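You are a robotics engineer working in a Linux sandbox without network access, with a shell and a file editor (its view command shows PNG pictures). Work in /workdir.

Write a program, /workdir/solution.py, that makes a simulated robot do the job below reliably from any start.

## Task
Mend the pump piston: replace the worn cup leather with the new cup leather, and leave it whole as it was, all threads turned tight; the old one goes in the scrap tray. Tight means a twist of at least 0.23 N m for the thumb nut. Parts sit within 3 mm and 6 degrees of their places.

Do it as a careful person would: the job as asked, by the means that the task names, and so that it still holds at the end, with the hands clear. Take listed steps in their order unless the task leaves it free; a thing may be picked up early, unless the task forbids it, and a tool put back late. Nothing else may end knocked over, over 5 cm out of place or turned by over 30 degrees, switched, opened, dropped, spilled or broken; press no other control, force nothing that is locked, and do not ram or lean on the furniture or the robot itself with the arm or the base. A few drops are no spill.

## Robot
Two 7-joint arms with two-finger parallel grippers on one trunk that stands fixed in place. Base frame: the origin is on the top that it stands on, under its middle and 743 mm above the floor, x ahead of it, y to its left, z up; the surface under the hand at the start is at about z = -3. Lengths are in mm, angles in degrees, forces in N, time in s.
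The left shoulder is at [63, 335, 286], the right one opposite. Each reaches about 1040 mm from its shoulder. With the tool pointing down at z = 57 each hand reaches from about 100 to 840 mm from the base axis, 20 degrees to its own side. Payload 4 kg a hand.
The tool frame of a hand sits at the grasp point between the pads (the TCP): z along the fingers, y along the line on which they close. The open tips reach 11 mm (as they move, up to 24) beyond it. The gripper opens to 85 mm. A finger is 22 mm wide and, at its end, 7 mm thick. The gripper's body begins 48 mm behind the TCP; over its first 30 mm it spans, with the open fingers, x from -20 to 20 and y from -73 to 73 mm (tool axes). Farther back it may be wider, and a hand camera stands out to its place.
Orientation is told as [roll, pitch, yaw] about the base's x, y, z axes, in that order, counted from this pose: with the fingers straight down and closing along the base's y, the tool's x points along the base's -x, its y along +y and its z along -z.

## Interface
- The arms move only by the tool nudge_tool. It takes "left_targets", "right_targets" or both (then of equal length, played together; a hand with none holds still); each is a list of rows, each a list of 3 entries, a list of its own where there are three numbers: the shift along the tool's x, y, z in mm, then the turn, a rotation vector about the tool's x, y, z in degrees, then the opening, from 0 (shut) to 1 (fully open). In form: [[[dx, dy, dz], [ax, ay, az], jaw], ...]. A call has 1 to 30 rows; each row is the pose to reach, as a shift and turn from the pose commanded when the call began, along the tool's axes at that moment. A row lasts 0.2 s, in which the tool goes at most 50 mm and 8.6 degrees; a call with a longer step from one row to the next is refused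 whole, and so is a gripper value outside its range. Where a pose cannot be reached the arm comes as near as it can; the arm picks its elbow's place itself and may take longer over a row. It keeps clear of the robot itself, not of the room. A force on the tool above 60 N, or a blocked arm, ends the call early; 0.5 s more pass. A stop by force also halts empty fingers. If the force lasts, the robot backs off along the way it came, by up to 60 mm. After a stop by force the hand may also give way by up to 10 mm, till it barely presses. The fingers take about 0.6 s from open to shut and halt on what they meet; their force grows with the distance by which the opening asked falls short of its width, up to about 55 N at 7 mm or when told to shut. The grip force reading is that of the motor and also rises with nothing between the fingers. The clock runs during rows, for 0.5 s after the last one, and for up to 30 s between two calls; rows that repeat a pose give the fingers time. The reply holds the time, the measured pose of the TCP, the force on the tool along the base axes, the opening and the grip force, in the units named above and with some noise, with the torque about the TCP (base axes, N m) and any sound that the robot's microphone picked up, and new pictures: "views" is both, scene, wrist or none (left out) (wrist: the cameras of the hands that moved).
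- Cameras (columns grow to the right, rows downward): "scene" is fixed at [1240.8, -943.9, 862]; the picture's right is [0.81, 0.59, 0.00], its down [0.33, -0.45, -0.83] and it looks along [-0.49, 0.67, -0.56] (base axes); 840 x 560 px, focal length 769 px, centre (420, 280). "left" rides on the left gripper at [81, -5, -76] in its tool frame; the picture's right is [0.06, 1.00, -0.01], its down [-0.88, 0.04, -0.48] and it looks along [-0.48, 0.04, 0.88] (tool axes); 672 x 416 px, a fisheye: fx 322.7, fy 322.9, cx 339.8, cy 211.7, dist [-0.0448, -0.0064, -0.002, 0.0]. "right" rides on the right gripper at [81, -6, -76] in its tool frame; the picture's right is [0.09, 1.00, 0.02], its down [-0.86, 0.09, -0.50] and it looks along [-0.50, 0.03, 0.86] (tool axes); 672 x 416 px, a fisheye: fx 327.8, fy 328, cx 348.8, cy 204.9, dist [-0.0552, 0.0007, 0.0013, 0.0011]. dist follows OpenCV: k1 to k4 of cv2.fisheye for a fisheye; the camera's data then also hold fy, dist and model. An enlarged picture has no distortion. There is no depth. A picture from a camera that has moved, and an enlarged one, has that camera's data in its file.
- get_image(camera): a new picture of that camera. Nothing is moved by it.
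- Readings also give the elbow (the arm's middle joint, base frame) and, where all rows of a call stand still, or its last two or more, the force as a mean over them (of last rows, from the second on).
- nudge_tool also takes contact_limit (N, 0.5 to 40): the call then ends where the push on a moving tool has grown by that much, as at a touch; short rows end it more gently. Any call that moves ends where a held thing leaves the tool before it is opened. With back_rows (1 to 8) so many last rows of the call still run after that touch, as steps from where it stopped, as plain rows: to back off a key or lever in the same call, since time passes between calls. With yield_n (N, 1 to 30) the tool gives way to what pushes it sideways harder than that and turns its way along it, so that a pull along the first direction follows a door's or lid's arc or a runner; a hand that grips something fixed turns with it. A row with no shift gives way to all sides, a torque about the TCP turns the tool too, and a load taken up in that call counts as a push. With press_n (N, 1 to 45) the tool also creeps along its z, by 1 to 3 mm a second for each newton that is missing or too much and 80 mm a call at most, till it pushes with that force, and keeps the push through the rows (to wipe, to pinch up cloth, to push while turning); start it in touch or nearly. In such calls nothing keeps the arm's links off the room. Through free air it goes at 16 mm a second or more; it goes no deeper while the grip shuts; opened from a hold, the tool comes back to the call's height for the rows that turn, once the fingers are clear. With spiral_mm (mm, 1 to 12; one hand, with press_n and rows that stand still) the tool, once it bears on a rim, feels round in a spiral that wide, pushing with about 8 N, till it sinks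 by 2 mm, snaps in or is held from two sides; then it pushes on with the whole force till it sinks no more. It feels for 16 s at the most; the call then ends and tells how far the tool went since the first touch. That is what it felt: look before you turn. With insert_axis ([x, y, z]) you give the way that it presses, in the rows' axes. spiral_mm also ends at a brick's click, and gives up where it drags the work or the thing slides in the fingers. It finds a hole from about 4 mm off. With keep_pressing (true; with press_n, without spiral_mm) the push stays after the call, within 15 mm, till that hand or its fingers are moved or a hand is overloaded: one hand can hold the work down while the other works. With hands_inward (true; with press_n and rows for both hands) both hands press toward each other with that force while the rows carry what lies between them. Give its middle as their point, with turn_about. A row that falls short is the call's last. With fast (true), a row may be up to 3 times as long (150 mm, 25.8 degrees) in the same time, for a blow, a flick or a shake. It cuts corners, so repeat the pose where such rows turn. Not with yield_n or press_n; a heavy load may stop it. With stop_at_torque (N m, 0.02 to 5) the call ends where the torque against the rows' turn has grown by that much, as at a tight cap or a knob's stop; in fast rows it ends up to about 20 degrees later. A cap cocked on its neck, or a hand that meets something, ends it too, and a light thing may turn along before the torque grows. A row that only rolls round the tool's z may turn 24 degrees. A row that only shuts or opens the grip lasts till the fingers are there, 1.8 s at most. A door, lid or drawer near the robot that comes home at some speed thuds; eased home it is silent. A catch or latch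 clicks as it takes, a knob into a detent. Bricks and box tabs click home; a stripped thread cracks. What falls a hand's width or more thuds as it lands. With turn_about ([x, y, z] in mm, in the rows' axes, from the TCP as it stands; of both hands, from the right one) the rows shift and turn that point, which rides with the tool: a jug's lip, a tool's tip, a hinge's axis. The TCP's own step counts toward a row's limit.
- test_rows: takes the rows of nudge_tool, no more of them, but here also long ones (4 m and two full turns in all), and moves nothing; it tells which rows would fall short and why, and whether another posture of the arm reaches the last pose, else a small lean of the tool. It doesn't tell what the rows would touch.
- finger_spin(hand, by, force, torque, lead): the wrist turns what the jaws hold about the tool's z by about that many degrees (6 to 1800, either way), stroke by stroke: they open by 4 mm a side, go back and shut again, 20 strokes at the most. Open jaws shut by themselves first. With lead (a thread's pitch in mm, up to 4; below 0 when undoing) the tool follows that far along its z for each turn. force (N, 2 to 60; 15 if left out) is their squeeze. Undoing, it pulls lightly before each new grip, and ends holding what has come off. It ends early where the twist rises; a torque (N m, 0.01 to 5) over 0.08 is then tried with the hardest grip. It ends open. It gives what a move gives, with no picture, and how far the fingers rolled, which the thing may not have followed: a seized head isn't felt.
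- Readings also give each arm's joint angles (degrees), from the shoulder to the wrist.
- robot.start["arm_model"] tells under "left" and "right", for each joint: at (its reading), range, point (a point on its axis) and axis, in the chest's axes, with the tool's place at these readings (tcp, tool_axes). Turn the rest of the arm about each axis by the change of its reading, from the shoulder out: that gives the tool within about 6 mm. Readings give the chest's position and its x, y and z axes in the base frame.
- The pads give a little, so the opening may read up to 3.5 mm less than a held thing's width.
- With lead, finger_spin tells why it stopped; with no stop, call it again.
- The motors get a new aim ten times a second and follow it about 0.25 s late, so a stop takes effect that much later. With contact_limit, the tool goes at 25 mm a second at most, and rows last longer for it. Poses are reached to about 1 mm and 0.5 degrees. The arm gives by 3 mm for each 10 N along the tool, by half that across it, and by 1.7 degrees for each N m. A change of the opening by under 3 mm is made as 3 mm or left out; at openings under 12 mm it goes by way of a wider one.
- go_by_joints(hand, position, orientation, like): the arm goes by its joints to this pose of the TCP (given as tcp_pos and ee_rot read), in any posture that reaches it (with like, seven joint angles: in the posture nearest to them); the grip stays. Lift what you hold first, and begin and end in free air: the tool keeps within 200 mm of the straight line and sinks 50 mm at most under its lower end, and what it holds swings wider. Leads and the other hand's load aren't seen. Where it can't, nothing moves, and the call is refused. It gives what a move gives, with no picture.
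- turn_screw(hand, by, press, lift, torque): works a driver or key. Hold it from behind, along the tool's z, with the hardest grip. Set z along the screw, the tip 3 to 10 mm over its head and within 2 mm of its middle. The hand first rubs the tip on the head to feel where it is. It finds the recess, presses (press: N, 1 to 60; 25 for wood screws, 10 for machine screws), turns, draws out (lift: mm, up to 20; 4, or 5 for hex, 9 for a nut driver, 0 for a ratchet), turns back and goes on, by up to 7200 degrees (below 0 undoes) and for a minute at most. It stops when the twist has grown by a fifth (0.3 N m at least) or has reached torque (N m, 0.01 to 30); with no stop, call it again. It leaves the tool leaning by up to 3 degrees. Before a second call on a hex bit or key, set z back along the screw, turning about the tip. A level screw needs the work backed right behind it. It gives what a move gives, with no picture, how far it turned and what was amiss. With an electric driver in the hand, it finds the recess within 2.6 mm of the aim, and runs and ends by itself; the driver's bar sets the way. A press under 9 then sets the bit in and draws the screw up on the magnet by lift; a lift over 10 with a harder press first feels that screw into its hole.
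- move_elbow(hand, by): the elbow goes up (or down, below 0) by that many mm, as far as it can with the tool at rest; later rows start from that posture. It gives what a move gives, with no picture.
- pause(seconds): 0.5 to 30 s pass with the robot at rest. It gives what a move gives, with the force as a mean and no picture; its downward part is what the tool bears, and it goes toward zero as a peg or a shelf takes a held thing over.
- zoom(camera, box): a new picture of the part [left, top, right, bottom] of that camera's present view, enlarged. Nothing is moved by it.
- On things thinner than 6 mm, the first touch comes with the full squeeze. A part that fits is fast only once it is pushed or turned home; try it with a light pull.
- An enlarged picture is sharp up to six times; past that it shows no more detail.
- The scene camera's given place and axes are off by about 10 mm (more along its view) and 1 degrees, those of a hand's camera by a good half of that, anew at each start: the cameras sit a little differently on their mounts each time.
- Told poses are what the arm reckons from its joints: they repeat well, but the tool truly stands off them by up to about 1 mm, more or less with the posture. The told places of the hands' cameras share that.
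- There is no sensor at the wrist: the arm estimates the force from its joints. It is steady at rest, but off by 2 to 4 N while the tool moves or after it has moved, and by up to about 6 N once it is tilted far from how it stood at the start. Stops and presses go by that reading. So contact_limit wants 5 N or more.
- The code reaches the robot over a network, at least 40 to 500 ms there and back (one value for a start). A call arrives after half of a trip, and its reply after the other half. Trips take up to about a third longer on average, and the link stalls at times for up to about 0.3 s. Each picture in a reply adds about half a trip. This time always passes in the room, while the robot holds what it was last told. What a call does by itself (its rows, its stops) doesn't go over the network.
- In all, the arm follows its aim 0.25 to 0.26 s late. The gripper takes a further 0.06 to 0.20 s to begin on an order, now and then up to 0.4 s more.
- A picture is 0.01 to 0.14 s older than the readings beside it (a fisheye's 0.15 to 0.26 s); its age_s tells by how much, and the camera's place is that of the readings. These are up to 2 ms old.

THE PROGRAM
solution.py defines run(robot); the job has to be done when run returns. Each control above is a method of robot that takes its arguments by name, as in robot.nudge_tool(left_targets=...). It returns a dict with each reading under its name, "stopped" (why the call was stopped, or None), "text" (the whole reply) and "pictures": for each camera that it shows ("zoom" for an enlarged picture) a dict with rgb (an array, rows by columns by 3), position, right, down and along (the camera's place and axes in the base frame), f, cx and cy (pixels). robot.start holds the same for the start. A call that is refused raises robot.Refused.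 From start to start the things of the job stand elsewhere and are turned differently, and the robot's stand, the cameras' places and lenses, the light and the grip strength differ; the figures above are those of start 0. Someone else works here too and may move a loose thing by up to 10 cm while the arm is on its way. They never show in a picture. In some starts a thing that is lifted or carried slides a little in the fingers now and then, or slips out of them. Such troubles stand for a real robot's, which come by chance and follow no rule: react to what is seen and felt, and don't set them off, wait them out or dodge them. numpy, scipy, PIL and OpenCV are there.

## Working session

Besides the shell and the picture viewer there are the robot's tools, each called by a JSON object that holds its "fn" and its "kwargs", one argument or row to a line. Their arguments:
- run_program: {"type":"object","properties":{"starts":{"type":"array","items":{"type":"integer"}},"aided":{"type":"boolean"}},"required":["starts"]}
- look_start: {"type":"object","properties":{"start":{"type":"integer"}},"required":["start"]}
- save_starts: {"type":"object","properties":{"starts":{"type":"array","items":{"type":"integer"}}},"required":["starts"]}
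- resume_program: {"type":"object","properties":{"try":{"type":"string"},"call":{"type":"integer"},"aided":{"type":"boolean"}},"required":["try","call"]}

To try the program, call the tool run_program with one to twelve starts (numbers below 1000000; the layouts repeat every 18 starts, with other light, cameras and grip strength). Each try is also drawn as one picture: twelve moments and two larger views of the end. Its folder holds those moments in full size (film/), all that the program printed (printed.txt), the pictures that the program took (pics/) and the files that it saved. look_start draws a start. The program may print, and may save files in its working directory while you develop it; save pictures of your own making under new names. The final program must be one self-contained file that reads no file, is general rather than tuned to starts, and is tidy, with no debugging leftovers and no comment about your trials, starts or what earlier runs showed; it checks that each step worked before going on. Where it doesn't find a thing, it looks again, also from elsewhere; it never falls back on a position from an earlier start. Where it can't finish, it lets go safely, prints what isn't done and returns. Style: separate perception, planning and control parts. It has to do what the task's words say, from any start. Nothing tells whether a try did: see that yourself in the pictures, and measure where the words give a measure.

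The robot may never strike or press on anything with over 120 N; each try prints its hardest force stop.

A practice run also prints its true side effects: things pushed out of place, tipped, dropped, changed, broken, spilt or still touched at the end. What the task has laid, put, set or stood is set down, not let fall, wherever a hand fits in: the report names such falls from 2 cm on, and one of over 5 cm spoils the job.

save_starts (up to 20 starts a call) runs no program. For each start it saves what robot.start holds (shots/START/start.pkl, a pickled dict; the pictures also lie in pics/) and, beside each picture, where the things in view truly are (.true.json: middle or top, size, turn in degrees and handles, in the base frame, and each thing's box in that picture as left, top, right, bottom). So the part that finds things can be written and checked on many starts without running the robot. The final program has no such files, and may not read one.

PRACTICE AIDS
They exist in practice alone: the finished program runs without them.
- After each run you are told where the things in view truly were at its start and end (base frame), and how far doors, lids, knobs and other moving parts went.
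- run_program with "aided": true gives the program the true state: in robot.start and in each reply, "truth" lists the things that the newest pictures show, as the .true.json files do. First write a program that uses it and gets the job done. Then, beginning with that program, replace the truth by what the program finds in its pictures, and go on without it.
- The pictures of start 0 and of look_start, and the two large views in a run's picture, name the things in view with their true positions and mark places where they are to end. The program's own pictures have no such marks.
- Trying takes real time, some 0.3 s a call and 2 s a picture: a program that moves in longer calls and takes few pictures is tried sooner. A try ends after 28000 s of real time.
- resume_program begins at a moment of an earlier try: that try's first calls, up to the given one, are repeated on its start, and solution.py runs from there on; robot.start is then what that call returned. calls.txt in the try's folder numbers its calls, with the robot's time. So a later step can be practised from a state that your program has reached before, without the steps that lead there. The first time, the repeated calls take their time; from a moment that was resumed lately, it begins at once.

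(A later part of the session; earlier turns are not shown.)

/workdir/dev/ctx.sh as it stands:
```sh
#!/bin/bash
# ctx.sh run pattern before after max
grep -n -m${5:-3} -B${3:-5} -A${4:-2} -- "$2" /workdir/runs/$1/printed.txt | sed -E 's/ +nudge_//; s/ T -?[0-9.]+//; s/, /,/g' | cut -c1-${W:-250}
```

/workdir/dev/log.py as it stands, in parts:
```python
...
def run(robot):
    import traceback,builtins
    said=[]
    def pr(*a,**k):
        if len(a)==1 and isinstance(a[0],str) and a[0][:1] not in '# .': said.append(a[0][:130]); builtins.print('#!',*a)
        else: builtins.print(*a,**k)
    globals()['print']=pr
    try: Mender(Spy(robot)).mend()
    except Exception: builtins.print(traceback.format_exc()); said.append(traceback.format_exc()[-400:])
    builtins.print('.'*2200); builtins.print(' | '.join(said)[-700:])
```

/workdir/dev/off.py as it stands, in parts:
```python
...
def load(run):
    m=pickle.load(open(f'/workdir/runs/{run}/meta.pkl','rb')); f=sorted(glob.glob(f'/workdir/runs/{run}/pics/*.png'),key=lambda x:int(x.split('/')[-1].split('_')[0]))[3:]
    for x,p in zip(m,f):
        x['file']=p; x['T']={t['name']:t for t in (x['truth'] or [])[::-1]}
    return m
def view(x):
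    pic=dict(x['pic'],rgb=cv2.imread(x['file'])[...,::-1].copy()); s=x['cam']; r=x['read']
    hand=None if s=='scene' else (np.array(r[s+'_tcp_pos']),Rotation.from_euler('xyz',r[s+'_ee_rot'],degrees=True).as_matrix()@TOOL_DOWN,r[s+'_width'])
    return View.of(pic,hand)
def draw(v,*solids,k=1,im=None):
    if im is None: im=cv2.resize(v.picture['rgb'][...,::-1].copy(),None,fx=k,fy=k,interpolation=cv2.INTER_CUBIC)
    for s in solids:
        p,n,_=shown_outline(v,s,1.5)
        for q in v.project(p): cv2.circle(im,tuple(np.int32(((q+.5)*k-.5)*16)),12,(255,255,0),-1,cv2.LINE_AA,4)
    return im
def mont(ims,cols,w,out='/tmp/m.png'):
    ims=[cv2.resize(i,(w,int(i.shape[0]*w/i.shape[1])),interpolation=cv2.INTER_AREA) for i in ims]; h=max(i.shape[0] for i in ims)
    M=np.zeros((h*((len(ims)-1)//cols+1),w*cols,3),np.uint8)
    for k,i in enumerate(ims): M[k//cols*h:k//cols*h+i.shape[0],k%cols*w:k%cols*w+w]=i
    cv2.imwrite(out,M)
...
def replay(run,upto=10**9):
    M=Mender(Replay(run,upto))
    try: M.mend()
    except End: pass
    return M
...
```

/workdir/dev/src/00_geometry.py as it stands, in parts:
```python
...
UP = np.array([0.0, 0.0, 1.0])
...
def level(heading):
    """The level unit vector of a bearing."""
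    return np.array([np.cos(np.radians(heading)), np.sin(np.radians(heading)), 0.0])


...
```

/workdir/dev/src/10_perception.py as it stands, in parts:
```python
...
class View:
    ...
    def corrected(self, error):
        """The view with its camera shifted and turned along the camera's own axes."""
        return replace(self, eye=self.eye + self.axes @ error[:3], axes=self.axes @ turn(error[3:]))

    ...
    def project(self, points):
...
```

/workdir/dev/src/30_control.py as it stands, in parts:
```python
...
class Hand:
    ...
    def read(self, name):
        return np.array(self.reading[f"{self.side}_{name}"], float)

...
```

View /tmp/m.png

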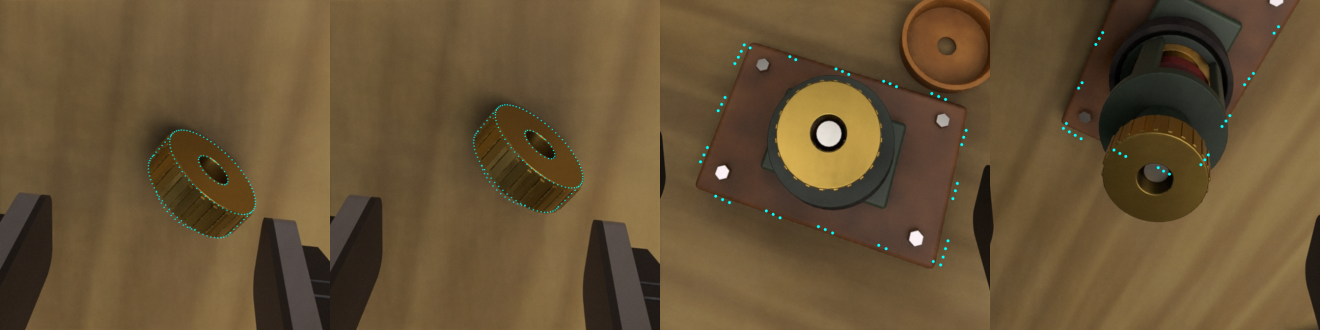

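{"fn": "run_program", "kwargs": {
  "starts": [4,13,9],
  "aided": true
}}

```text
start 4: the program ran to its end; ended at 1304 s after 522 calls; force stops 0; side effects: none; picture: runs/022_start4/film.png
truly, at the start (base frame, mm): new cup leather middle [571.0, -133.0, 4.0], turned 28.0 degrees; brass follower middle [434.0, -141.0, 38.0], turned 1.0 degrees; valve rubber middle [434.0, -141.0, 53.0], turned 1.0 degrees; valve weight middle [434.0, -141.0, 63.0], turned 1.0 degrees; valve cage middle [434.0, -141.0, 62.0], turned 1.0 degrees; thumb nut middle [434.0, -141.0, 99.0], turned -143.0 degrees; worn cup leather middle [434.0, -141.0, 31.0], turned 1.0 degrees; scrap tray top [745.0, -93.0, 0.0], turned 17.0 degrees; pump piston leaflet middle [409.0, 114.0, 131.0], turned -1.0 degrees; firebrick middle [211.0, -367.0, 7.0], turned 50.0 degrees; tallow crock middle [693.0, 252.0, 28.0], turned 53.0 degrees
truly, at the end (base frame, mm): new cup leather middle [577.0, -132.0, 4.0], turned 24.0 degrees; brass follower middle [516.0, -44.0, 7.0], turned -165.0 degrees; valve rubber middle [404.0, -312.0, -1.0], turned 1.0 degrees; valve weight middle [329.0, -52.0, 2.0], turned -19.0 degrees; valve cage middle [263.0, -109.0, 25.0], turned 1.0 degrees; thumb nut middle [497.0, -249.0, 3.0], turned -75.0 degrees; worn cup leather middle [644.0, -215.0, 4.0], turned -65.0 degrees; scrap tray top [745.0, -93.0, 0.0], turned 17.0 degrees; pump piston leaflet middle [409.0, 114.0, 131.0], turned -1.0 degrees; tallow crock middle [693.0, 252.0, 28.0], turned 53.0 degrees
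05 w 65.3 0.2 j [8, 21, 36, 72, -12, 91, 11]  
........................................................................................................................................................................................................................................................................................................................................................................................................................................................................................................................................................................................................................................................................................................................................................................................................................................................................................................................................................................................................................................................................................................................................................................................................................................................................................................................................................................................................................................................................................................................................................................................................................................................................................................................................................................................................................................................................................................................................................................................................................................................................................................................................................................................................................................................................................
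worn cup leather: the worn cup leather slipped out of the fingers | worn cup leather: something is in the way under it | Stopped: the tries with the worn cup leather failed. Not done: lay the worn cup leather in the scrap tray; fit the new cup leather

start 13: the program ran to its end; ended at 413 s after 199 calls; force stops 0; side effects: none; picture: runs/022_start13/film.png
truly, at the start (base frame, mm): new cup leather middle [284.0, -148.0, 8.0], turned 159.0 degrees; brass follower middle [144.0, -171.0, 42.0], turned 90.0 degrees; valve rubber middle [144.0, -171.0, 57.0], turned 90.0 degrees; valve weight middle [144.0, -171.0, 67.0], turned 90.0 degrees; valve cage middle [144.0, -171.0, 65.0], turned 90.0 degrees; thumb nut middle [144.0, -171.0, 103.0], turned -104.0 degrees; worn cup leather middle [144.0, -171.0, 35.0], turned 90.0 degrees; scrap tray top [122.0, 109.0, 4.0], turned 88.0 degrees; firebrick middle [389.0, -345.0, 11.0], turned 43.0 degrees
truly, at the end (base frame, mm): new cup leather middle [284.0, -148.0, 8.0], turned 159.0 degrees; brass follower middle [144.0, -171.0, 42.0], turned 91.0 degrees; valve rubber middle [131.0, -126.0, 18.0], turned 71.0 degrees; valve weight middle [43.0, -154.0, 6.0], turned 111.0 degrees; valve cage middle [306.0, -264.0, 29.0], turned 91.0 degrees; thumb nut middle [232.0, -21.0, 7.0], turned 33.0 degrees; worn cup leather middle [144.0, -171.0, 35.0], turned 91.0 degrees; scrap tray top [122.0, 109.0, 4.0], turned 88.0 degrees; firebrick middle [389.0, -345.0, 11.0], turned 43.0 degrees
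......................................................................................................................................................................................................................................................................................................................................................................................................................................................................................................................................................................................................................................................................................................................................................................................................................................................................................................................................................................................................................................................................................................................................................................................................................................................................................................................................................................................................................................................................................................................................................................................................................................................................................................................................................................................................................................................................................................................................................................................................................................................................................................................................................................................................................................................
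thumb nut: the thumb nut slipped out of the fingers | valve rubber: the valve rubber slipped out of the fingers | valve rubber: no hand has room to grip it | valve rubber: no hand has room to grip it | Stopped: the tries with the valve rubber failed. Not done: take off the valve rubber; take off the brass follower; lay the worn cu

start 9: the program ran to its end; ended at 824 s after 332 calls; force stops 0; side effects: piston worn is still touched; picture: runs/022_start9/film.png
truly, at the start (base frame, mm): new cup leather middle [545.0, -238.0, 6.0], turned 89.0 degrees; brass follower middle [556.0, -128.0, 41.0], turned 4.0 degrees; valve rubber middle [556.0, -128.0, 57.0], turned 4.0 degrees; valve weight middle [556.0, -128.0, 67.0], turned 4.0 degrees; valve cage middle [556.0, -128.0, 65.0], turned 4.0 degrees; thumb nut middle [556.0, -128.0, 103.0], turned 123.0 degrees; worn cup leather middle [556.0, -128.0, 34.0], turned 4.0 degrees; scrap tray top [777.0, -82.0, 2.0], turned -37.0 degrees; pump piston leaflet middle [488.0, 177.0, 126.0], turned -10.0 degrees; firebrick middle [347.0, -353.0, 9.0], turned 46.0 degrees
truly, at the end (base frame, mm): new cup leather middle [545.0, -238.0, 6.0], turned 89.0 degrees; brass follower middle [364.0, -15.0, 10.0], turned 1.0 degrees; valve rubber middle [643.0, -233.0, 2.0], turned 5.0 degrees; valve weight middle [466.0, -21.0, 4.0], turned 4.0 degrees; valve cage middle [370.0, -126.0, 28.0], turned 133.0 degrees; thumb nut middle [557.0, -14.0, 5.0], turned 75.0 degrees; worn cup leather middle [486.0, -444.0, 345.0], turned -10.0 degrees; scrap tray top [778.0, -83.0, 2.0], turned -37.0 degrees; pump piston leaflet middle [488.0, 177.0, 126.0], turned -10.0 degrees; firebrick middle [347.0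, -353.0, 9.0], turned 46.0 degrees; tallow crock middle [777.0, 348.0, 30.0], turned -9.0 degrees
............................................................................................................................................................................................................................................................................................................................................................................................................................................................................................................................................................................................................................................................................................................................................................................................................................................................................................................................................................................................................................................................................................................................................................................................................................................................................................................................................................................................................................................................................................................................................................................................................................................................................................................................................................................................................................................................................................................................................................................................................
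valve cage: the valve cage slipped out of the fingers | valve cage: the valve cage slipped out of the fingers | brass follower: the brass follower slipped out of the fingers | brass follower: the brass follower slipped out of the fingers | worn cup leather: the fingers met something on their way down | worn cup leather: the worn cup leather slipped out of the fingers | worn cup leather: the fingers met something on their way down | Stopped: the tries with the worn cup leather failed. Not done: lay the worn cup leather in the scrap tray; fit the new cup leather
```

```bash
cd /workdir && sed -i "s/builtins.print('.'\*2200); builtins.print(' | '.join(said)\[-700:\])/builtins.print(' '*2200); builtins.print(' | '.join(said)[-400:])/" dev/log.py; cat > dev/ev.sh <<'E'
#!/bin/bash
# ev.sh run from-pattern lines
sed -n "/$2/,\$p" /workdir/runs/$1/printed.txt | grep -E '^#(<|  lying|!|DROP|> (park|scrap|thread|screw|grip))' | sed -E 's/array//g; s/ False//g; s/ cpu [0-9]+//; s/ +/ /g; s/ cup leather//g; s/(valve|brass|thumb) //g' | cut -c1-${W:-130} | head -${3:-30}
E
chmod +x dev/ev.sh; dev/ev.sh 022_start4 DROP 20; echo; dev/ev.sh 022_start13 DROP 22; echo; dev/ev.sh 022_start9 'bring valve cage' 48
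```

```text
#DROP worn 42.87231345141109
#! worn: the worn slipped out of the fingers
#< seen_on_rod worn
# lying [807.1 -44.7 27.8] lean 107 toward 16 ['0.30', '0.45'] hue 0.19 -0.13
#< seen_near worn
# lying [ 519.3 -137.5 9.4] lean 168 toward 180 ['0.65', '0.70'] hue 0.09 -0.02
#< seen_near worn True [ 521.1 -137.5 17.4] err [ 0.3 0.5 -0.6] yaw 43.0 tilt 14/168
#> grip worn call 214
#> park worn call 220
# lying [ 606.9 -238.6 4.8] lean 167 toward 52 ['0.82', '0.83'] hue 0.10 -0.02
#< seen_near worn True [ 605.8 -240.1 12.8] err [0.9 0.4 0.8] yaw 42.0 tilt 0/167
#> grip worn call 233
#> park worn call 240
# lying [ 661. -238.4 6.9] lean 165 toward 134 ['0.63', '0.56'] hue 0.10 -0.03
#< seen_near worn True [ 662.5 -239.9 14.8] err [-2. 2.6 2.9] yaw -61.0 tilt 0/165
#> grip worn call 255
#> park worn call 261
# lying [ 664.3 -238.2 6.9] lean 167 toward 127 ['0.59', '0.62'] hue 0.10 -0.03
#< seen_near worn True [ 665.4 -239.7 14.9] err [-0.7 2.8 2.9] yaw 116.0 tilt 0/167
#> grip worn call 277

#DROP nut 87.62484461393795
#! nut: the nut slipped out of the fingers
#< seen_on_rod nut
# lying [229.9 -16. 6.3] lean 1 toward 31 ['0.73', '0.76'] hue 0.18 -0.72
#< seen_near nut True [229.9 -16. -0.7] err [-0.1 0. -0.7] yaw 33.0 tilt 0/0
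#> grip nut call 126
#> park nut call 131
#> grip cage call 136
#> park cage call 141
#> grip weight call 146
#> park weight call 151
#> grip rubber call 156
#> park rubber call 161
#DROP rubber 55.82501532956743
#! rubber: the rubber slipped out of the fingers
#< seen_on_rod rubber
# lying [ 131.9 -126.7 18.9] lean 12 toward 90 ['0.87', '0.86'] hue 0.69 -0.23
#< seen_near rubber True [ 131.9 -127.5 15.1] err [ 0.9 -0.7 0.9] yaw 71.0 tilt 169/12
#! rubber: no hand has room to grip it
# lying [ 131.7 -126.9 18.6] lean 11 toward 81 ['0.89', '0.87'] hue 0.69 -0.23
#< seen_near rubber True [ 131.6 -127.6 14.8] err [ 0.7 -0.9 0.6] yaw 71.0 tilt 169/11
#! rubber: no hand has room to grip it

#> grip cage call 99
#! cage: the cage slipped out of the fingers
#< seen_on_rod cage True [ 554.7 -126.7 34.4] err [-0.3 1.3 -0.6] yaw 6.0 tilt 0/0 [-0.6 -0.5 0. ]
#> grip cage call 112
#> park cage call 117
#DROP cage 79.87627448671516
#! cage: the cage slipped out of the fingers
#< seen_on_rod cage
# lying [ 298.8 -138.1 19.8] lean 90 toward -5 ['0.69', '0.71'] hue 0.03 -0.27
#< seen_near cage True [ 268.9 -135.6 19.8] err [-0.2 0.9 -1.2] yaw -95.0 tilt 90/90
#> grip cage call 140
#> park cage call 145
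# lying [ 370.6 -125.9 26.6] lean 0 toward 53 ['0.74', '0.71'] hue -0.06 -0.19
#< seen_near cage True [ 370.6 -125.9 -3.4] err [-0.4 0.1 -1.4] yaw 133.0 tilt 0/0
#> grip cage call 157
#> park cage call 163
#> grip weight call 168
#> park weight call 174
#> grip rubber call 179
#> park rubber call 184
#> grip follower call 192
#> park follower call 204
#DROP follower 107.43610194174508
#! follower: the follower slipped out of the fingers
#< seen_on_rod follower
# lying [465.7 -72.6 8.7] lean 0 toward -57 ['0.86', '0.84'] hue 0.32 -0.85
#< seen_near follower True [465.7 -72.6 -3. ] err [-0.3 0.4 -1.3] yaw 0.0 tilt 0/0
#> grip follower call 230
#> park follower call 236
#! follower: the follower slipped out of the fingers
#< seen_on_rod follower
# lying [394.1 -28. 8.7] lean 0 toward -55 ['0.84', '0.85'] hue 0.32 -0.86
#< seen_near follower True [394.1 -28. -3. ] err [-0.9 1. -1.3] yaw 0.0 tilt 0/0
#> grip follower call 255
#> park follower call 262
#> grip worn call 272
#! worn: the fingers met something on their way down
#< seen_on_rod worn True [ 555. -126.3 25.4] err [ 0. 0.7 -0.3] yaw 3.0 tilt 0/0 [-0.3 -0.2 0.7]
#> grip worn call 289
#> scrap worn call 294
#DROP worn 26.910234021532137
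#! worn: the worn slipped out of the fingers
#< seen_on_rod worn
# lying [690.5 -40.9 7.6] lean 169 toward 74 ['0.84', '0.86'] hue 0.09 -0.09
#< seen_near worn True [690. -42.5 15.7] err [-0.5 2.1 1.6] yaw 78.0 tilt 0/169
#> grip worn call 323
#! worn: the fingers met something on their way down
#! Stopped: the tries with the worn failed. Not done: lay the worn in the scrap tray; fit the new; fit the follower; fit the rubbe
```

```bash
cd /workdir && cat > /tmp/a.py <<'E'
exec(open('/workdir/dev/off.py').read())
ims=[]
for run,n in (('022_start4',10),('022_start9',2)):
    L=[x for x in load(run) if x['tag'].startswith('seen_near worn')][2*(n>2):n]
    ims+=[cv2.imread(x['file']) for x in L]
ims+=[cv2.imread(x['file']) for x in load('022_start13') if x['tag'].startswith('seen_near valve rub')][:2]
mont(ims,6,230)
E
python /tmp/a.py; W=200 dev/ctx.sh 022_start9 '^#!.*\(cage sl\|met some\)' 4 0 3 | grep -v '^..[0-9]-#'; W=200 dev/ctx.sh 022_start9 '^#!.*follower sl' 3 0 2 | tail -4
```

```text
100- 245.9 273 r [556.1,-125.4,134.6] [0.1,0.0,-159.6] F [0.2,1.1,2.2] w 44.4 0.1 j [6,44,-29,81,23,61,-19]  
101- 247.9 274 r [555.2,-126.2,109.5] [0.0,0.0,-160.2] F [-0.3,0.8,1.0] w 44.4 0.1 j [6,45,-28,83,24,58,-20]  
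102- 249.6 280 r [555.4,-126.3,109.9] [0.0,0.0,-160.2] F [-0.36,0.86,1.29] w 20.7 92.5 j [6,45,-28,83,24,58,-20]  
103- 251.2 285 r [556.0,-126.0,146.1] [0.0,0.1,-160.2] F [0.3,1.5,1.9] w 0.0 74.0 j [6,42,-29,80,22,62,-19] stopped in row 5 (right hand): the held thing left the tool; the commanded pose is now the m
104:#! valve cage: the valve cage slipped out of the fingers
--
126- 278.1 319 r [477.2,-140.1,208.0] [0.0,2.2,160.0] F [0.08,0.67,0.67] w 80.8 0.2 j [31,24,8,94,-2,60,-43]  ['heard: thud,thud']
127- 279.0 320 r [476.6,-140.3,222.8] [0.0,2.2,160.0] F [-0.8,0.7,0.3] w 80.8 0.0 j [31,23,8,93,-2,62,-43]  
128- 280.8 322 r [476.8,-140.1,222.6] [0.0,2.2,160.0] F [-0.94,0.69,0.29] w 0.0 73.9 j [31,24,8,93,-2,62,-43]  
129:#! valve cage: the valve cage slipped out of the fingers
--
321- 680.8 745 r [578.6,-140.4,330.7] [0.1,32.3,-104.6] F [1.1,0.8,0.3] w 41.1 0.0 j [-6,25,-14,80,-26,66,78]  
322- 684.4 747 r [556.6,-130.9,147.5] [0.3,40.0,-69.8] F [0.43,1.56,1.54] w 41.1 0.0 j [-10,50,-21,78,-25,67,117]  
323- 685.9 748 r [556.3,-131.1,72.8] [0.0,40.0,-69.9] F [-0.1,1.3,0.7] w 41.1 0.1 j [-10,57,-21,80,-24,60,121]  
324- 687.5 751 r [558.2,-131.2,65.6] [0.1,39.9,-70.0] F [0.6,0.7,3.0] w 41.1 0.3 j [-10,58,-21,80,-24,59,122] stopped in row 4 (right hand): the force on the tool changed by as much as was asked; the 
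325:#! worn cup leather: the fingers met something on their way down
273- 585.1 651 r [465.9,-72.5,60.2] [0.1,0.1,-60.3] F [0.2,0.9,-0.8] w 27.5 92.4 j [20,42,-19,98,19,43,71]  
274-#> park brass follower call 236 cpu 48
275- 587.5 655 r [363.3,-16.4,60.5] [0.2,-0.1,-59.8] F [0.4,0.7,0.3] w 0.0 71.4 j [33,38,-18,107,19,38,57] stopped in row 8 (right hand): the held thing left the tool; the commanded pose is now the me
276:#! brass follower: the brass follower slipped out of the fingers
```

View /tmp/m.png

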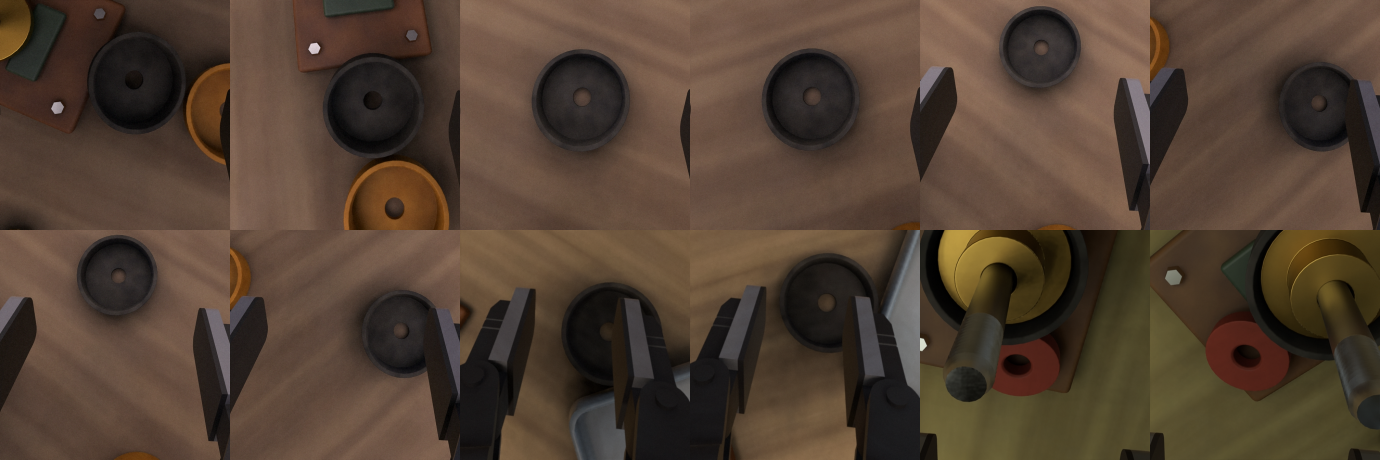

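```bash
cd /workdir && cat > /tmp/a.py <<'E'
exec(open('/workdir/dev/off.py').read())
M=replay('022_start9',45); P=M.piston; B=M.bench; print(B.plate)
V=[view(x).corrected(M.main.camera_error) for x in load('022_start9') if x['tag'].startswith('seen_on_rod worn')][1:3]
def box(a,b,z0,z1,yaw):
    c=[P.foot+P.scale*(sx*a/2*level(yaw)+sy*b/2*level(yaw+90)) for sx,sy in((1,1),(1,-1),(-1,-1),(-1,1))]
    return [[p+UP*z*P.scale for p in c] for z in (z0,z1)]
ims=[]
for v in V:
    im=draw(v,P.rod)
    for ring in box(48,48,10,22,4): cv2.polylines(im,[np.int32(v.project(np.array(ring)))],True,(0,255,255),1)
    ims.append(im)
mont(ims,2,450)
E
python /tmp/a.py
```

```text
Oblong(p=array([ 555.33, -126.13,    7.59]), size=array([132.41,  81.48]), heading=4, rim=0.0)
```

View /tmp/m.png

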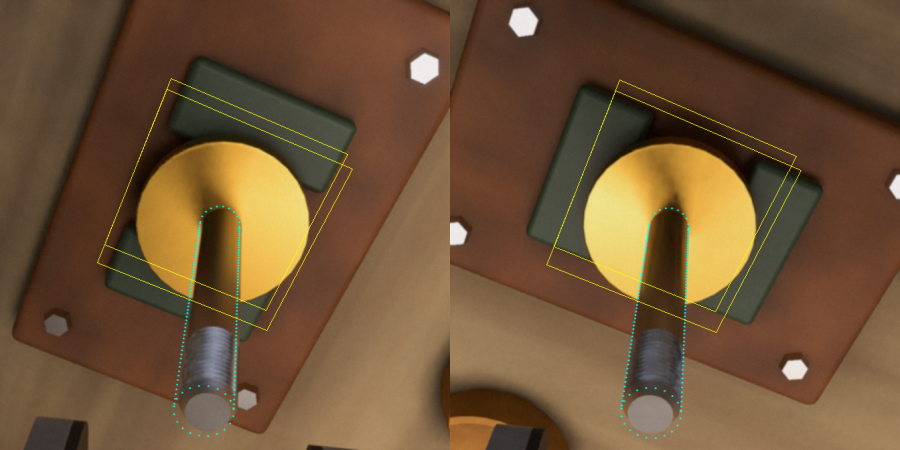

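```bash
cd /workdir && ls && wc -l dev/src/*.py dev/*.py && cat dev/src/00_geometry.py dev/src/10_perception.py
```

```text
__pycache__
dev
mont.py
pics
runs
shots
solution.py
start0
   121 dev/src/00_geometry.py
   305 dev/src/10_perception.py
   145 dev/src/12_parts.py
   140 dev/src/14_table.py
   183 dev/src/20_planning.py
   196 dev/src/22_grips.py
   179 dev/src/30_control.py
   530 dev/src/40_task.py
    53 dev/base.py
    16 dev/drop.py
    11 dev/e1.py
    25 dev/e2.py
     8 dev/e3.py
    22 dev/e4.py
    13 dev/e5.py
    25 dev/e6.py
   168 dev/e7.py
    20 dev/e8.py
    31 dev/e9.py
     7 dev/ed.py
    37 dev/log.py
    67 dev/off.py
    25 dev/spy.py
    16 dev/t1.py
    36 dev/t2.py
    27 dev/t3.py
    18 dev/t4.py
    11 dev/t5.py
    11 dev/t6.py
     9 dev/t7.py
    11 dev/t8.py
    16 dev/t9.py
     6 dev/t_kin.py
  2488 total
"""Mend the pump piston: take the stack off its rod, swap the cup leather, build it up again.

The file has five parts: geometry, perception, planning, control and the job itself.
Lengths are in mm, angles in degrees, forces in N, all in the robot's base frame.
"""
import itertools
from dataclasses import dataclass, replace
from functools import cached_property

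import cv2
import numpy as np
from scipy import ndimage
from scipy.optimize import least_squares
from scipy.spatial import KDTree
from scipy.spatial.transform import Rotation

# ======================================================================================
# Geometry
# ======================================================================================

UP = np.array([0.0, 0.0, 1.0])
FULL_OPENING = 85.0


class Trouble(Exception):
    """A step did not work."""


def unit(v):
    return v / (np.linalg.norm(v, axis=-1, keepdims=True) + 1e-12)


def wrap(angle, period=360.0):
    return (angle + period / 2) % period - period / 2


def bearing(v):
    return float(np.degrees(np.arctan2(v[1], v[0])))


def level(heading):
    """The level unit vector of a bearing."""
    return np.array([np.cos(np.radians(heading)), np.sin(np.radians(heading)), 0.0])


def at_height(p, z):
    return np.array([p[0], p[1], z], float)


def apart(a, b):
    """The distance of two points as seen from above."""
    return float(np.hypot(a[0] - b[0], a[1] - b[1]))


def angle_between(a, b):
    return float(np.degrees(np.arccos(np.clip(unit(a) @ unit(b), -1, 1))))


def turn(vector):
    return Rotation.from_rotvec(vector, degrees=True).as_matrix()


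def turn_vector(matrix):
    return Rotation.from_matrix(matrix).as_rotvec(degrees=True)


def across(axis):
    """Two unit vectors at right angles to an axis and to each other."""
    first = unit(np.cross(np.eye(3)[np.argmin(np.abs(axis))], axis))
    return first, np.cross(axis, first)


@dataclass(frozen=True, eq=False)
class Pose:
    """A tool pose with the fingers closing on a level line.

    The hand's camera lies toward heading; tilt swings the fingertips from straight down
    toward heading.
    """
    p: np.ndarray
    heading: float
    tilt: float = 0.0

    @cached_property
    def axes(self):
        ahead, t = level(self.heading), np.radians(self.tilt)
        x, z = np.cos(t) * ahead + np.sin(t) * UP, np.sin(t) * ahead - np.cos(t) * UP
        return np.column_stack([x, level(self.heading - 90), z])

    @staticmethod
    def of(p, axes):
        return Pose(p, bearing(axes[:, 1]) + 90, bearing([-axes[2, 2], axes[2, 0]]))

    def shifted(self, by):
        return replace(self, p=self.p + by)

    def raised(self, by):
        return self.shifted(by * UP)


def tip_reach(opening):
    """How far the fingertips stand beyond the TCP; they swing on links of 57 mm."""
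    return float(np.sqrt(57.15 ** 2 - (opening / 2 - 5.4) ** 2) - 32.9)


def finger_boxes(opening):
    """The fingers and the palm as boxes (low corner, high corner) in the tool frame."""
    half, tip = opening / 2, tip_reach(opening)
    finger = [((-11, half, tip - 38), (11, half + 7, tip)),
              ((-8, half + 7, tip - 38), (8, half + 13, tip - 6)),
              ((-14, half + 1, tip - 54), (14, half + 32, tip - 37)),
              ((-14, min(half, 20), -84), (14, 62 + half / 4, tip - 54))]
    mirrored = [((a[0], -b[1], a[2]), (b[0], -a[1], b[2])) for a, b in finger]
    return np.array(finger + mirrored + [((-20, -42, -90), (20, 42, -48))], float)


BODY_BOXES = np.array([((-40, -40, -260), (40, 40, -88)), ((38, -16, -110), (95, 16, -70)),
                       ((-58, -20, -112), (-35, 20, -70)), ((35, -48, -152), (82, 48, -126)),
                       ((-48, -48, -355), (48, 48, -260))], float)


# ======================================================================================
# Perception
# ======================================================================================

@dataclass(frozen=True, eq=False)
class View:
    """A picture with its camera, the hand (TCP, axes, opening) that it rides on, and solids in the way."""
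    picture: dict
    eye: np.ndarray
    axes: np.ndarray
    hand: tuple = None
    cover: tuple = ()

    @staticmethod
    def of(picture, hand=None):
        axes = np.column_stack([picture[name] for name in ("right", "down", "along")])
        return View(picture, np.array(picture["position"], float), axes, hand)

    def corrected(self, error):
        """The view with its camera shifted and turned along the camera's own axes."""
        return replace(self, eye=self.eye + self.axes @ error[:3], axes=self.axes @ turn(error[3:]))

    def past(self, *solids):
        """The view, with these solids known to hide what is behind them."""
        return replace(self, cover=solids)

    def coarsened(self, p, pixels_per_mm):
        """The view with its picture shrunk to so many pixels a millimetre at a place."""
        lens, by = self.picture, pixels_per_mm / self.pixels_per_mm(p)
        if by >= 1:
            return self
        rgb = cv2.resize(lens["rgb"], None, fx=by, fy=by, interpolation=cv2.INTER_AREA)
        return replace(self, picture=dict(lens, rgb=rgb, f=by * lens["f"], fy=by * lens.get("fy", lens["f"]),
                                          cx=by * (lens["cx"] + 0.5) - 0.5, cy=by * (lens["cy"] + 0.5) - 0.5))

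    def project(self, points):
        lens, q = self.picture, (points - self.eye) @ self.axes
        if lens.get("model") == "fisheye":
            off = np.hypot(q[..., 0], q[..., 1]) + 1e-9
            angle = np.minimum(np.arctan2(off, q[..., 2]), 1.6)
            gain = angle * np.polyval([*lens["dist"][::-1], 1], angle ** 2) / off
        else:
            gain = 1 / np.maximum(q[..., 2], 1.0)
        return q[..., :2] * gain[..., None] * [lens["f"], lens.get("fy", lens["f"])] + [lens["cx"], lens["cy"]]

    def pixels_per_mm(self, p):
        return self.picture["f"] / np.linalg.norm(p - self.eye)

    @property
    def size(self):
        return np.array(self.picture["rgb"].shape[1::-1])

    def shows(self, points):
        """Which points lie in the picture, and neither behind the fingers nor behind its cover."""
        pixels = self.project(points)
        shown = ((pixels > 2) & (pixels < self.size - 3)).all(-1)
        for solid in self.cover:
            shown &= ~solid.hides(points, self.eye)
        if self.hand is not None:
            p, axes, opening = self.hand
            eye, ways = (self.eye - p) @ axes, (points - self.eye) @ axes + 1e-9
            for box in finger_boxes(opening):
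                ends = (box - eye) / ways[..., None, :]
                shown &= ends.min(-2).max(-1) > np.minimum(ends.max(-2).min(-1), 1)
        return shown

    def lookup(self, image, points):
        pixels = np.clip(np.rint(self.project(points)), 0, self.size - 1).astype(int)
        return image[pixels[..., 1], pixels[..., 0]]

    @cached_property
    def tones(self):
        """The picture on a log scale, on which contrast does not hang on the light."""
        return cv2.GaussianBlur(np.log(np.float32(self.picture["rgb"]) + 12), (0, 0), 1.0)

    @cached_property
    def edges(self):
        """Per pixel a complex number: its size tells how clear an edge is, its angle is twice the edge normal's."""
        slope = cv2.Scharr(self.tones, -1, 1, 0) / 32 + 1j * cv2.Scharr(self.tones, -1, 0, 1) / 32
        power = (np.abs(slope) ** 2).sum(-1)
        return (slope ** 2).sum(-1) / (power + 4 * np.median(power) + 2e-4)

    def normals(self, points, tangents):
        along = unit(self.project(points + 0.1 * tangents) - self.project(points))
        return along[:, ::-1] * [1, -1]


@dataclass(frozen=True, eq=False)
class Solid:
    """Tubes on a common axis; each row holds inner radius, outer radius, low end and high end."""
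    tubes: np.ndarray
    foot: np.ndarray
    axis: np.ndarray

    @property
    def radius(self):
        return self.tubes[:, 1].max()

    @property
    def height(self):
        return self.tubes[:, 3].max()

    def at(self, height):
        return self.foot + height * self.axis

    @property
    def middle(self):
        return self.at((self.tubes[:, 2].min() + self.height) / 2)

    @property
    def lean(self):
        return angle_between(self.axis, UP)

    @property
    def lowest(self):
        return self.foot[2] + (self.tubes[:, 2:] * self.axis[2] - self.tubes[:, [1]] * np.hypot(*self.axis[:2])).min()

    def resting(self, p):
        """The solid with its middle over a point and its lowest point at that height."""
        return self.moved(p - at_height(self.middle, self.lowest))

    def moved(self, shift, rotation=np.eye(3), about=np.zeros(3)):
        return Solid(self.tubes, about + shift + rotation @ (self.foot - about), rotation @ self.axis)

    def outline(self, eye, spacing):
        """Points and tangents of the rims and flanks that can be seen from a place."""
        first, second = across(self.axis)
        to_eye = np.array([first, second]) @ (eye - self.foot)
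        points, tangents = [], []
        for inner, outer, low, high in self.tubes:
            for radius, height in itertools.product((inner, outer), (low, high)):
                angles = np.linspace(0, 2 * np.pi, int(2 * np.pi * radius / spacing), endpoint=False)
                spokes = np.outer(np.cos(angles), first) + np.outer(np.sin(angles), second)
                points.append(self.at(height) + radius * spokes)
                tangents.append(np.cross(self.axis, spokes))
            if np.linalg.norm(to_eye) > 1.3 * outer:
                heights = np.arange(low + spacing / 2, high, spacing)
                for side in (-1, 1):
                    angle = np.radians(bearing(to_eye)) + side * np.arccos(outer / np.linalg.norm(to_eye))
                    points.append(self.at(heights[:, None]) + outer * (np.cos(angle) * first + np.sin(angle) * second))
                    tangents.append(np.tile(self.axis, (len(heights), 1)))
        points, tangents = np.vstack(points), np.vstack(tangents)
        seen = ~self.hides(points, eye)
        return points[seen], tangents[seen]

    def surface(self, eye):
        """Points spread over the faces that can be seen from a place."""
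        first, second = across(self.axis)
        points = []
        for (inner, outer, low, high), share in itertools.product(self.tubes, (0.3, 0.8)):
            ring = inner + share * (outer - inner)
            for radius, height, width in ((ring, low, outer - inner), (ring, high, outer - inner),
                                          (outer, low + share * (high - low), high - low)):
                angles = np.linspace(0, 2 * np.pi, int(radius * width / 8), endpoint=False)[:, None]
                points.append(self.at(height) + radius * (np.cos(angles) * first + np.sin(angles) * second))
        points = np.vstack(points)
        return points[~self.hides(points, eye)]

    def hides(self, points, eye, skin=0.15):
        frame = np.array([*across(self.axis), self.axis])
        start, way = (points - self.foot) @ frame.T, (eye - points) @ frame.T + 1e-9
        nearest = -(start[:, :2] * way[:, :2]).sum(1) / (way[:, :2] ** 2).sum(1)
        hidden = np.zeros(len(points), bool)
        for inner, outer, low, high in self.tubes:
            ends = np.sort(np.clip((np.array([[low + skin], [high - skin]]) - start[:, 2]) / way[:, 2], 0, 1), 0)
            shares = np.vstack([ends, np.clip(nearest, *ends)])
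            radii = np.linalg.norm(start[:, :2] + shares[..., None] * way[:, :2], axis=-1)
            hidden |= (ends[1] > ends[0]) & (radii.min(0) < outer - skin) & (radii.max(0) > inner + skin)
        return hidden


def shown_outline(view, solid, spacing):
    """The outline's points that a view shows, their normals in the picture, and their share."""
    points, tangents = solid.outline(view.eye, spacing)
    shown = view.shows(points)
    return points[shown], view.normals(points[shown], tangents[shown]), shown.mean()


def agreement(view, solid, shifts=np.zeros((1, 3)), spacing=1.0):
    """How well the picture's edges follow the solid's outline, from 0 to 1, for each shift."""
    points, normals, share = shown_outline(view, solid, spacing)
    if share < 0.4:
        return np.zeros(len(shifts))
    found = view.lookup(view.edges, points + shifts[:, None])
    return (found * (normals[:, 0] - 1j * normals[:, 1]) ** 2).real.mean(1)


def nearest_edges(view, pixels, normals, reach):
    """How far along its normal the likeliest edge lies from each pixel, and how clear it is."""
    steps = np.arange(-2 * reach, 2 * reach + 0.1, 0.25)
    track = np.float32(pixels[:, None] + steps[:, None] * normals[:, None])
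    profile = cv2.remap(view.tones, track, None, cv2.INTER_CUBIC, borderMode=cv2.BORDER_REPLICATE)
    slope = np.linalg.norm(ndimage.gaussian_filter1d(profile, 2, axis=1, order=1, mode="nearest"), axis=2) / 0.25
    crest = slope >= ndimage.maximum_filter1d(slope, 7, axis=1)
    merit = crest * slope ** 2 / (slope ** 2 + 0.04 ** 2) * np.exp(-0.5 * (steps / reach) ** 2)
    return steps[merit.argmax(1)], merit.max(1)


def edge_misfit(view, solid, reach):
    """Pair the outline with edges within reach; gives the misfit as a function of view and solid."""
    points, normals, _ = shown_outline(view, solid, 1.0)
    if len(points) < 10:
        return lambda *_: np.zeros(0)
    reach = max(reach * view.pixels_per_mm(solid.middle), 1.2)
    pixels = view.project(points)
    gaps, clarity = nearest_edges(view, pixels, normals, reach)

    def misfit(new_view, new):
        rotation = turn(np.degrees(np.cross(solid.axis, new.axis)))
        moved = new.foot + new.radius / solid.radius * (points - solid.foot) @ rotation.T
        miss = (((new_view.project(moved) - pixels) * normals).sum(1) - gaps) / (0.3 * reach)
        return np.sign(miss) * np.sqrt(0.2 * clarity * np.log1p(miss ** 2))

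    return misfit


def adjusted(build, x, spread):
    """The numbers x for which the (view, solid) pairs of build(x) lie best on the pictures' edges."""
    first = x
    for reach in (1.5, 1.1, 0.8, 0.5, 0.4):
        misfits = [edge_misfit(view, solid, reach) for view, solid in build(x)]
        x = least_squares(lambda x: np.concatenate([(x - first) / spread] + [
            misfit(*pair) for misfit, pair in zip(misfits, build(x))]), x, max_nfev=8).x
    return x


def fitted(views, solid, rise=8.0, lean=0.01):
    """The solid moved onto the pictures' edges; rise and lean tell how far off its height and axis may be."""
    hinges = np.array(across(solid.axis))

    def moved(x):
        return solid.moved(x[:3], turn(x[3:] @ hinges), solid.middle)

    return moved(adjusted(lambda x: [(view, moved(x)) for view in views], np.zeros(5), np.array([8, 8, rise, lean, lean])))


def clearness(view, solid):
    """How clearly the picture shows the solid just there, from 0 to 1."""
    return float(agreement(view.coarsened(solid.middle, 3.0), solid)[0])


def span(reach, step):
    return step * np.arange(-int(reach / step), int(reach / step) + 1)


def best_apart(places, scores, count, gap):
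    """The indices of the best places that keep a gap between them."""
    scores, chosen = scores.astype(float), []
    while len(chosen) < count and scores.max() > 0:
        chosen.append(scores.argmax())
        scores[np.linalg.norm(places - places[chosen[-1]], axis=1) < gap] = 0
    return chosen


def located(view, solid, reach, rise, lean=0.01):
    """The solid where the picture shows it best, within reach sideways and rise in height."""
    sight = solid.middle - view.eye
    slant = sight / max(abs(sight[2]), 0.3 * np.linalg.norm(sight))
    sideways = np.array([(x, y, 0) for x in span(reach, 1.0) for y in span(reach, 1.0)])
    depths = span(rise, 0.8 * np.linalg.norm(sight) / solid.radius / np.linalg.norm(slant))
    shifts = np.vstack([sideways + depth * slant for depth in depths])
    scores = agreement(view.coarsened(solid.middle, 1.5), solid, shifts, 3.0)
    tries = [fitted([view], solid.moved(shifts[k]), rise, lean) for k in best_apart(shifts, scores, 3, 2.5)]
    return max(tries or [solid], key=lambda found: clearness(view, found))


def lying(views, solid, spots, reach):
    """The solid in the pose, of all that rest within reach of some spots, that pictures show best."""
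    axes = [np.cos(lean) * UP + np.sin(lean) * level(heading) for lean in np.linspace(0, np.pi, 11)
            for heading in np.linspace(0, 360, int(24 * np.sin(lean)) + 1, endpoint=False)]
    shifts = np.array(list(itertools.product(span(reach, 1.5), span(reach, 1.5), [0])))
    coarse, guesses = [view.coarsened(spots[0], 1.0) for view in views], []
    for axis, spot in itertools.product(axes, spots):
        guess = replace(solid, axis=axis).resting(spot)
        scores = sum(agreement(view, guess, shifts, 4.0) for view in coarse)
        guesses.append((scores.max(), guess.moved(shifts[scores.argmax()])))
    tries = [fitted(views, guess, 4, 10) for _, guess in sorted(guesses, key=lambda one: -one[0])[:10]]
    return max(tries, key=lambda found: sum(clearness(view, found) for view in views))


def hue(tones):
    """Red and blue against green, of tones on the log scale."""
    return tones[..., [0, 2]] - tones[..., [1]]


def hue_of(view, solid):
    points = solid.surface(view.eye)
    points = points[view.shows(points)]
    return np.median(hue(view.lookup(view.tones, points)), axis=0) if len(points) else np.full(2, np.nan)


def scanned(view, solid, reach, tile=60.0):
    """Level shifts of the solid, up to reach, and how well the picture agrees with each."""
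    shifts, scores = [np.zeros((1, 3))], [np.zeros(1)]
    for corner in itertools.product(span(reach + tile / 2, tile), span(reach + tile / 2, tile), [0]):
        there = solid.moved(np.array(corner))
        grain = view.pixels_per_mm(there.middle)
        if view.shows(there.middle[None])[0] and grain * there.radius > 8:
            steps = span(tile / 2, 1.2 / grain)
            within = np.array(list(itertools.product(steps, steps, [0])))
            shifts.append(corner + within)
            scores.append(agreement(view, there, within, 3.0))
    return np.vstack(shifts), np.concatenate(scores)
```

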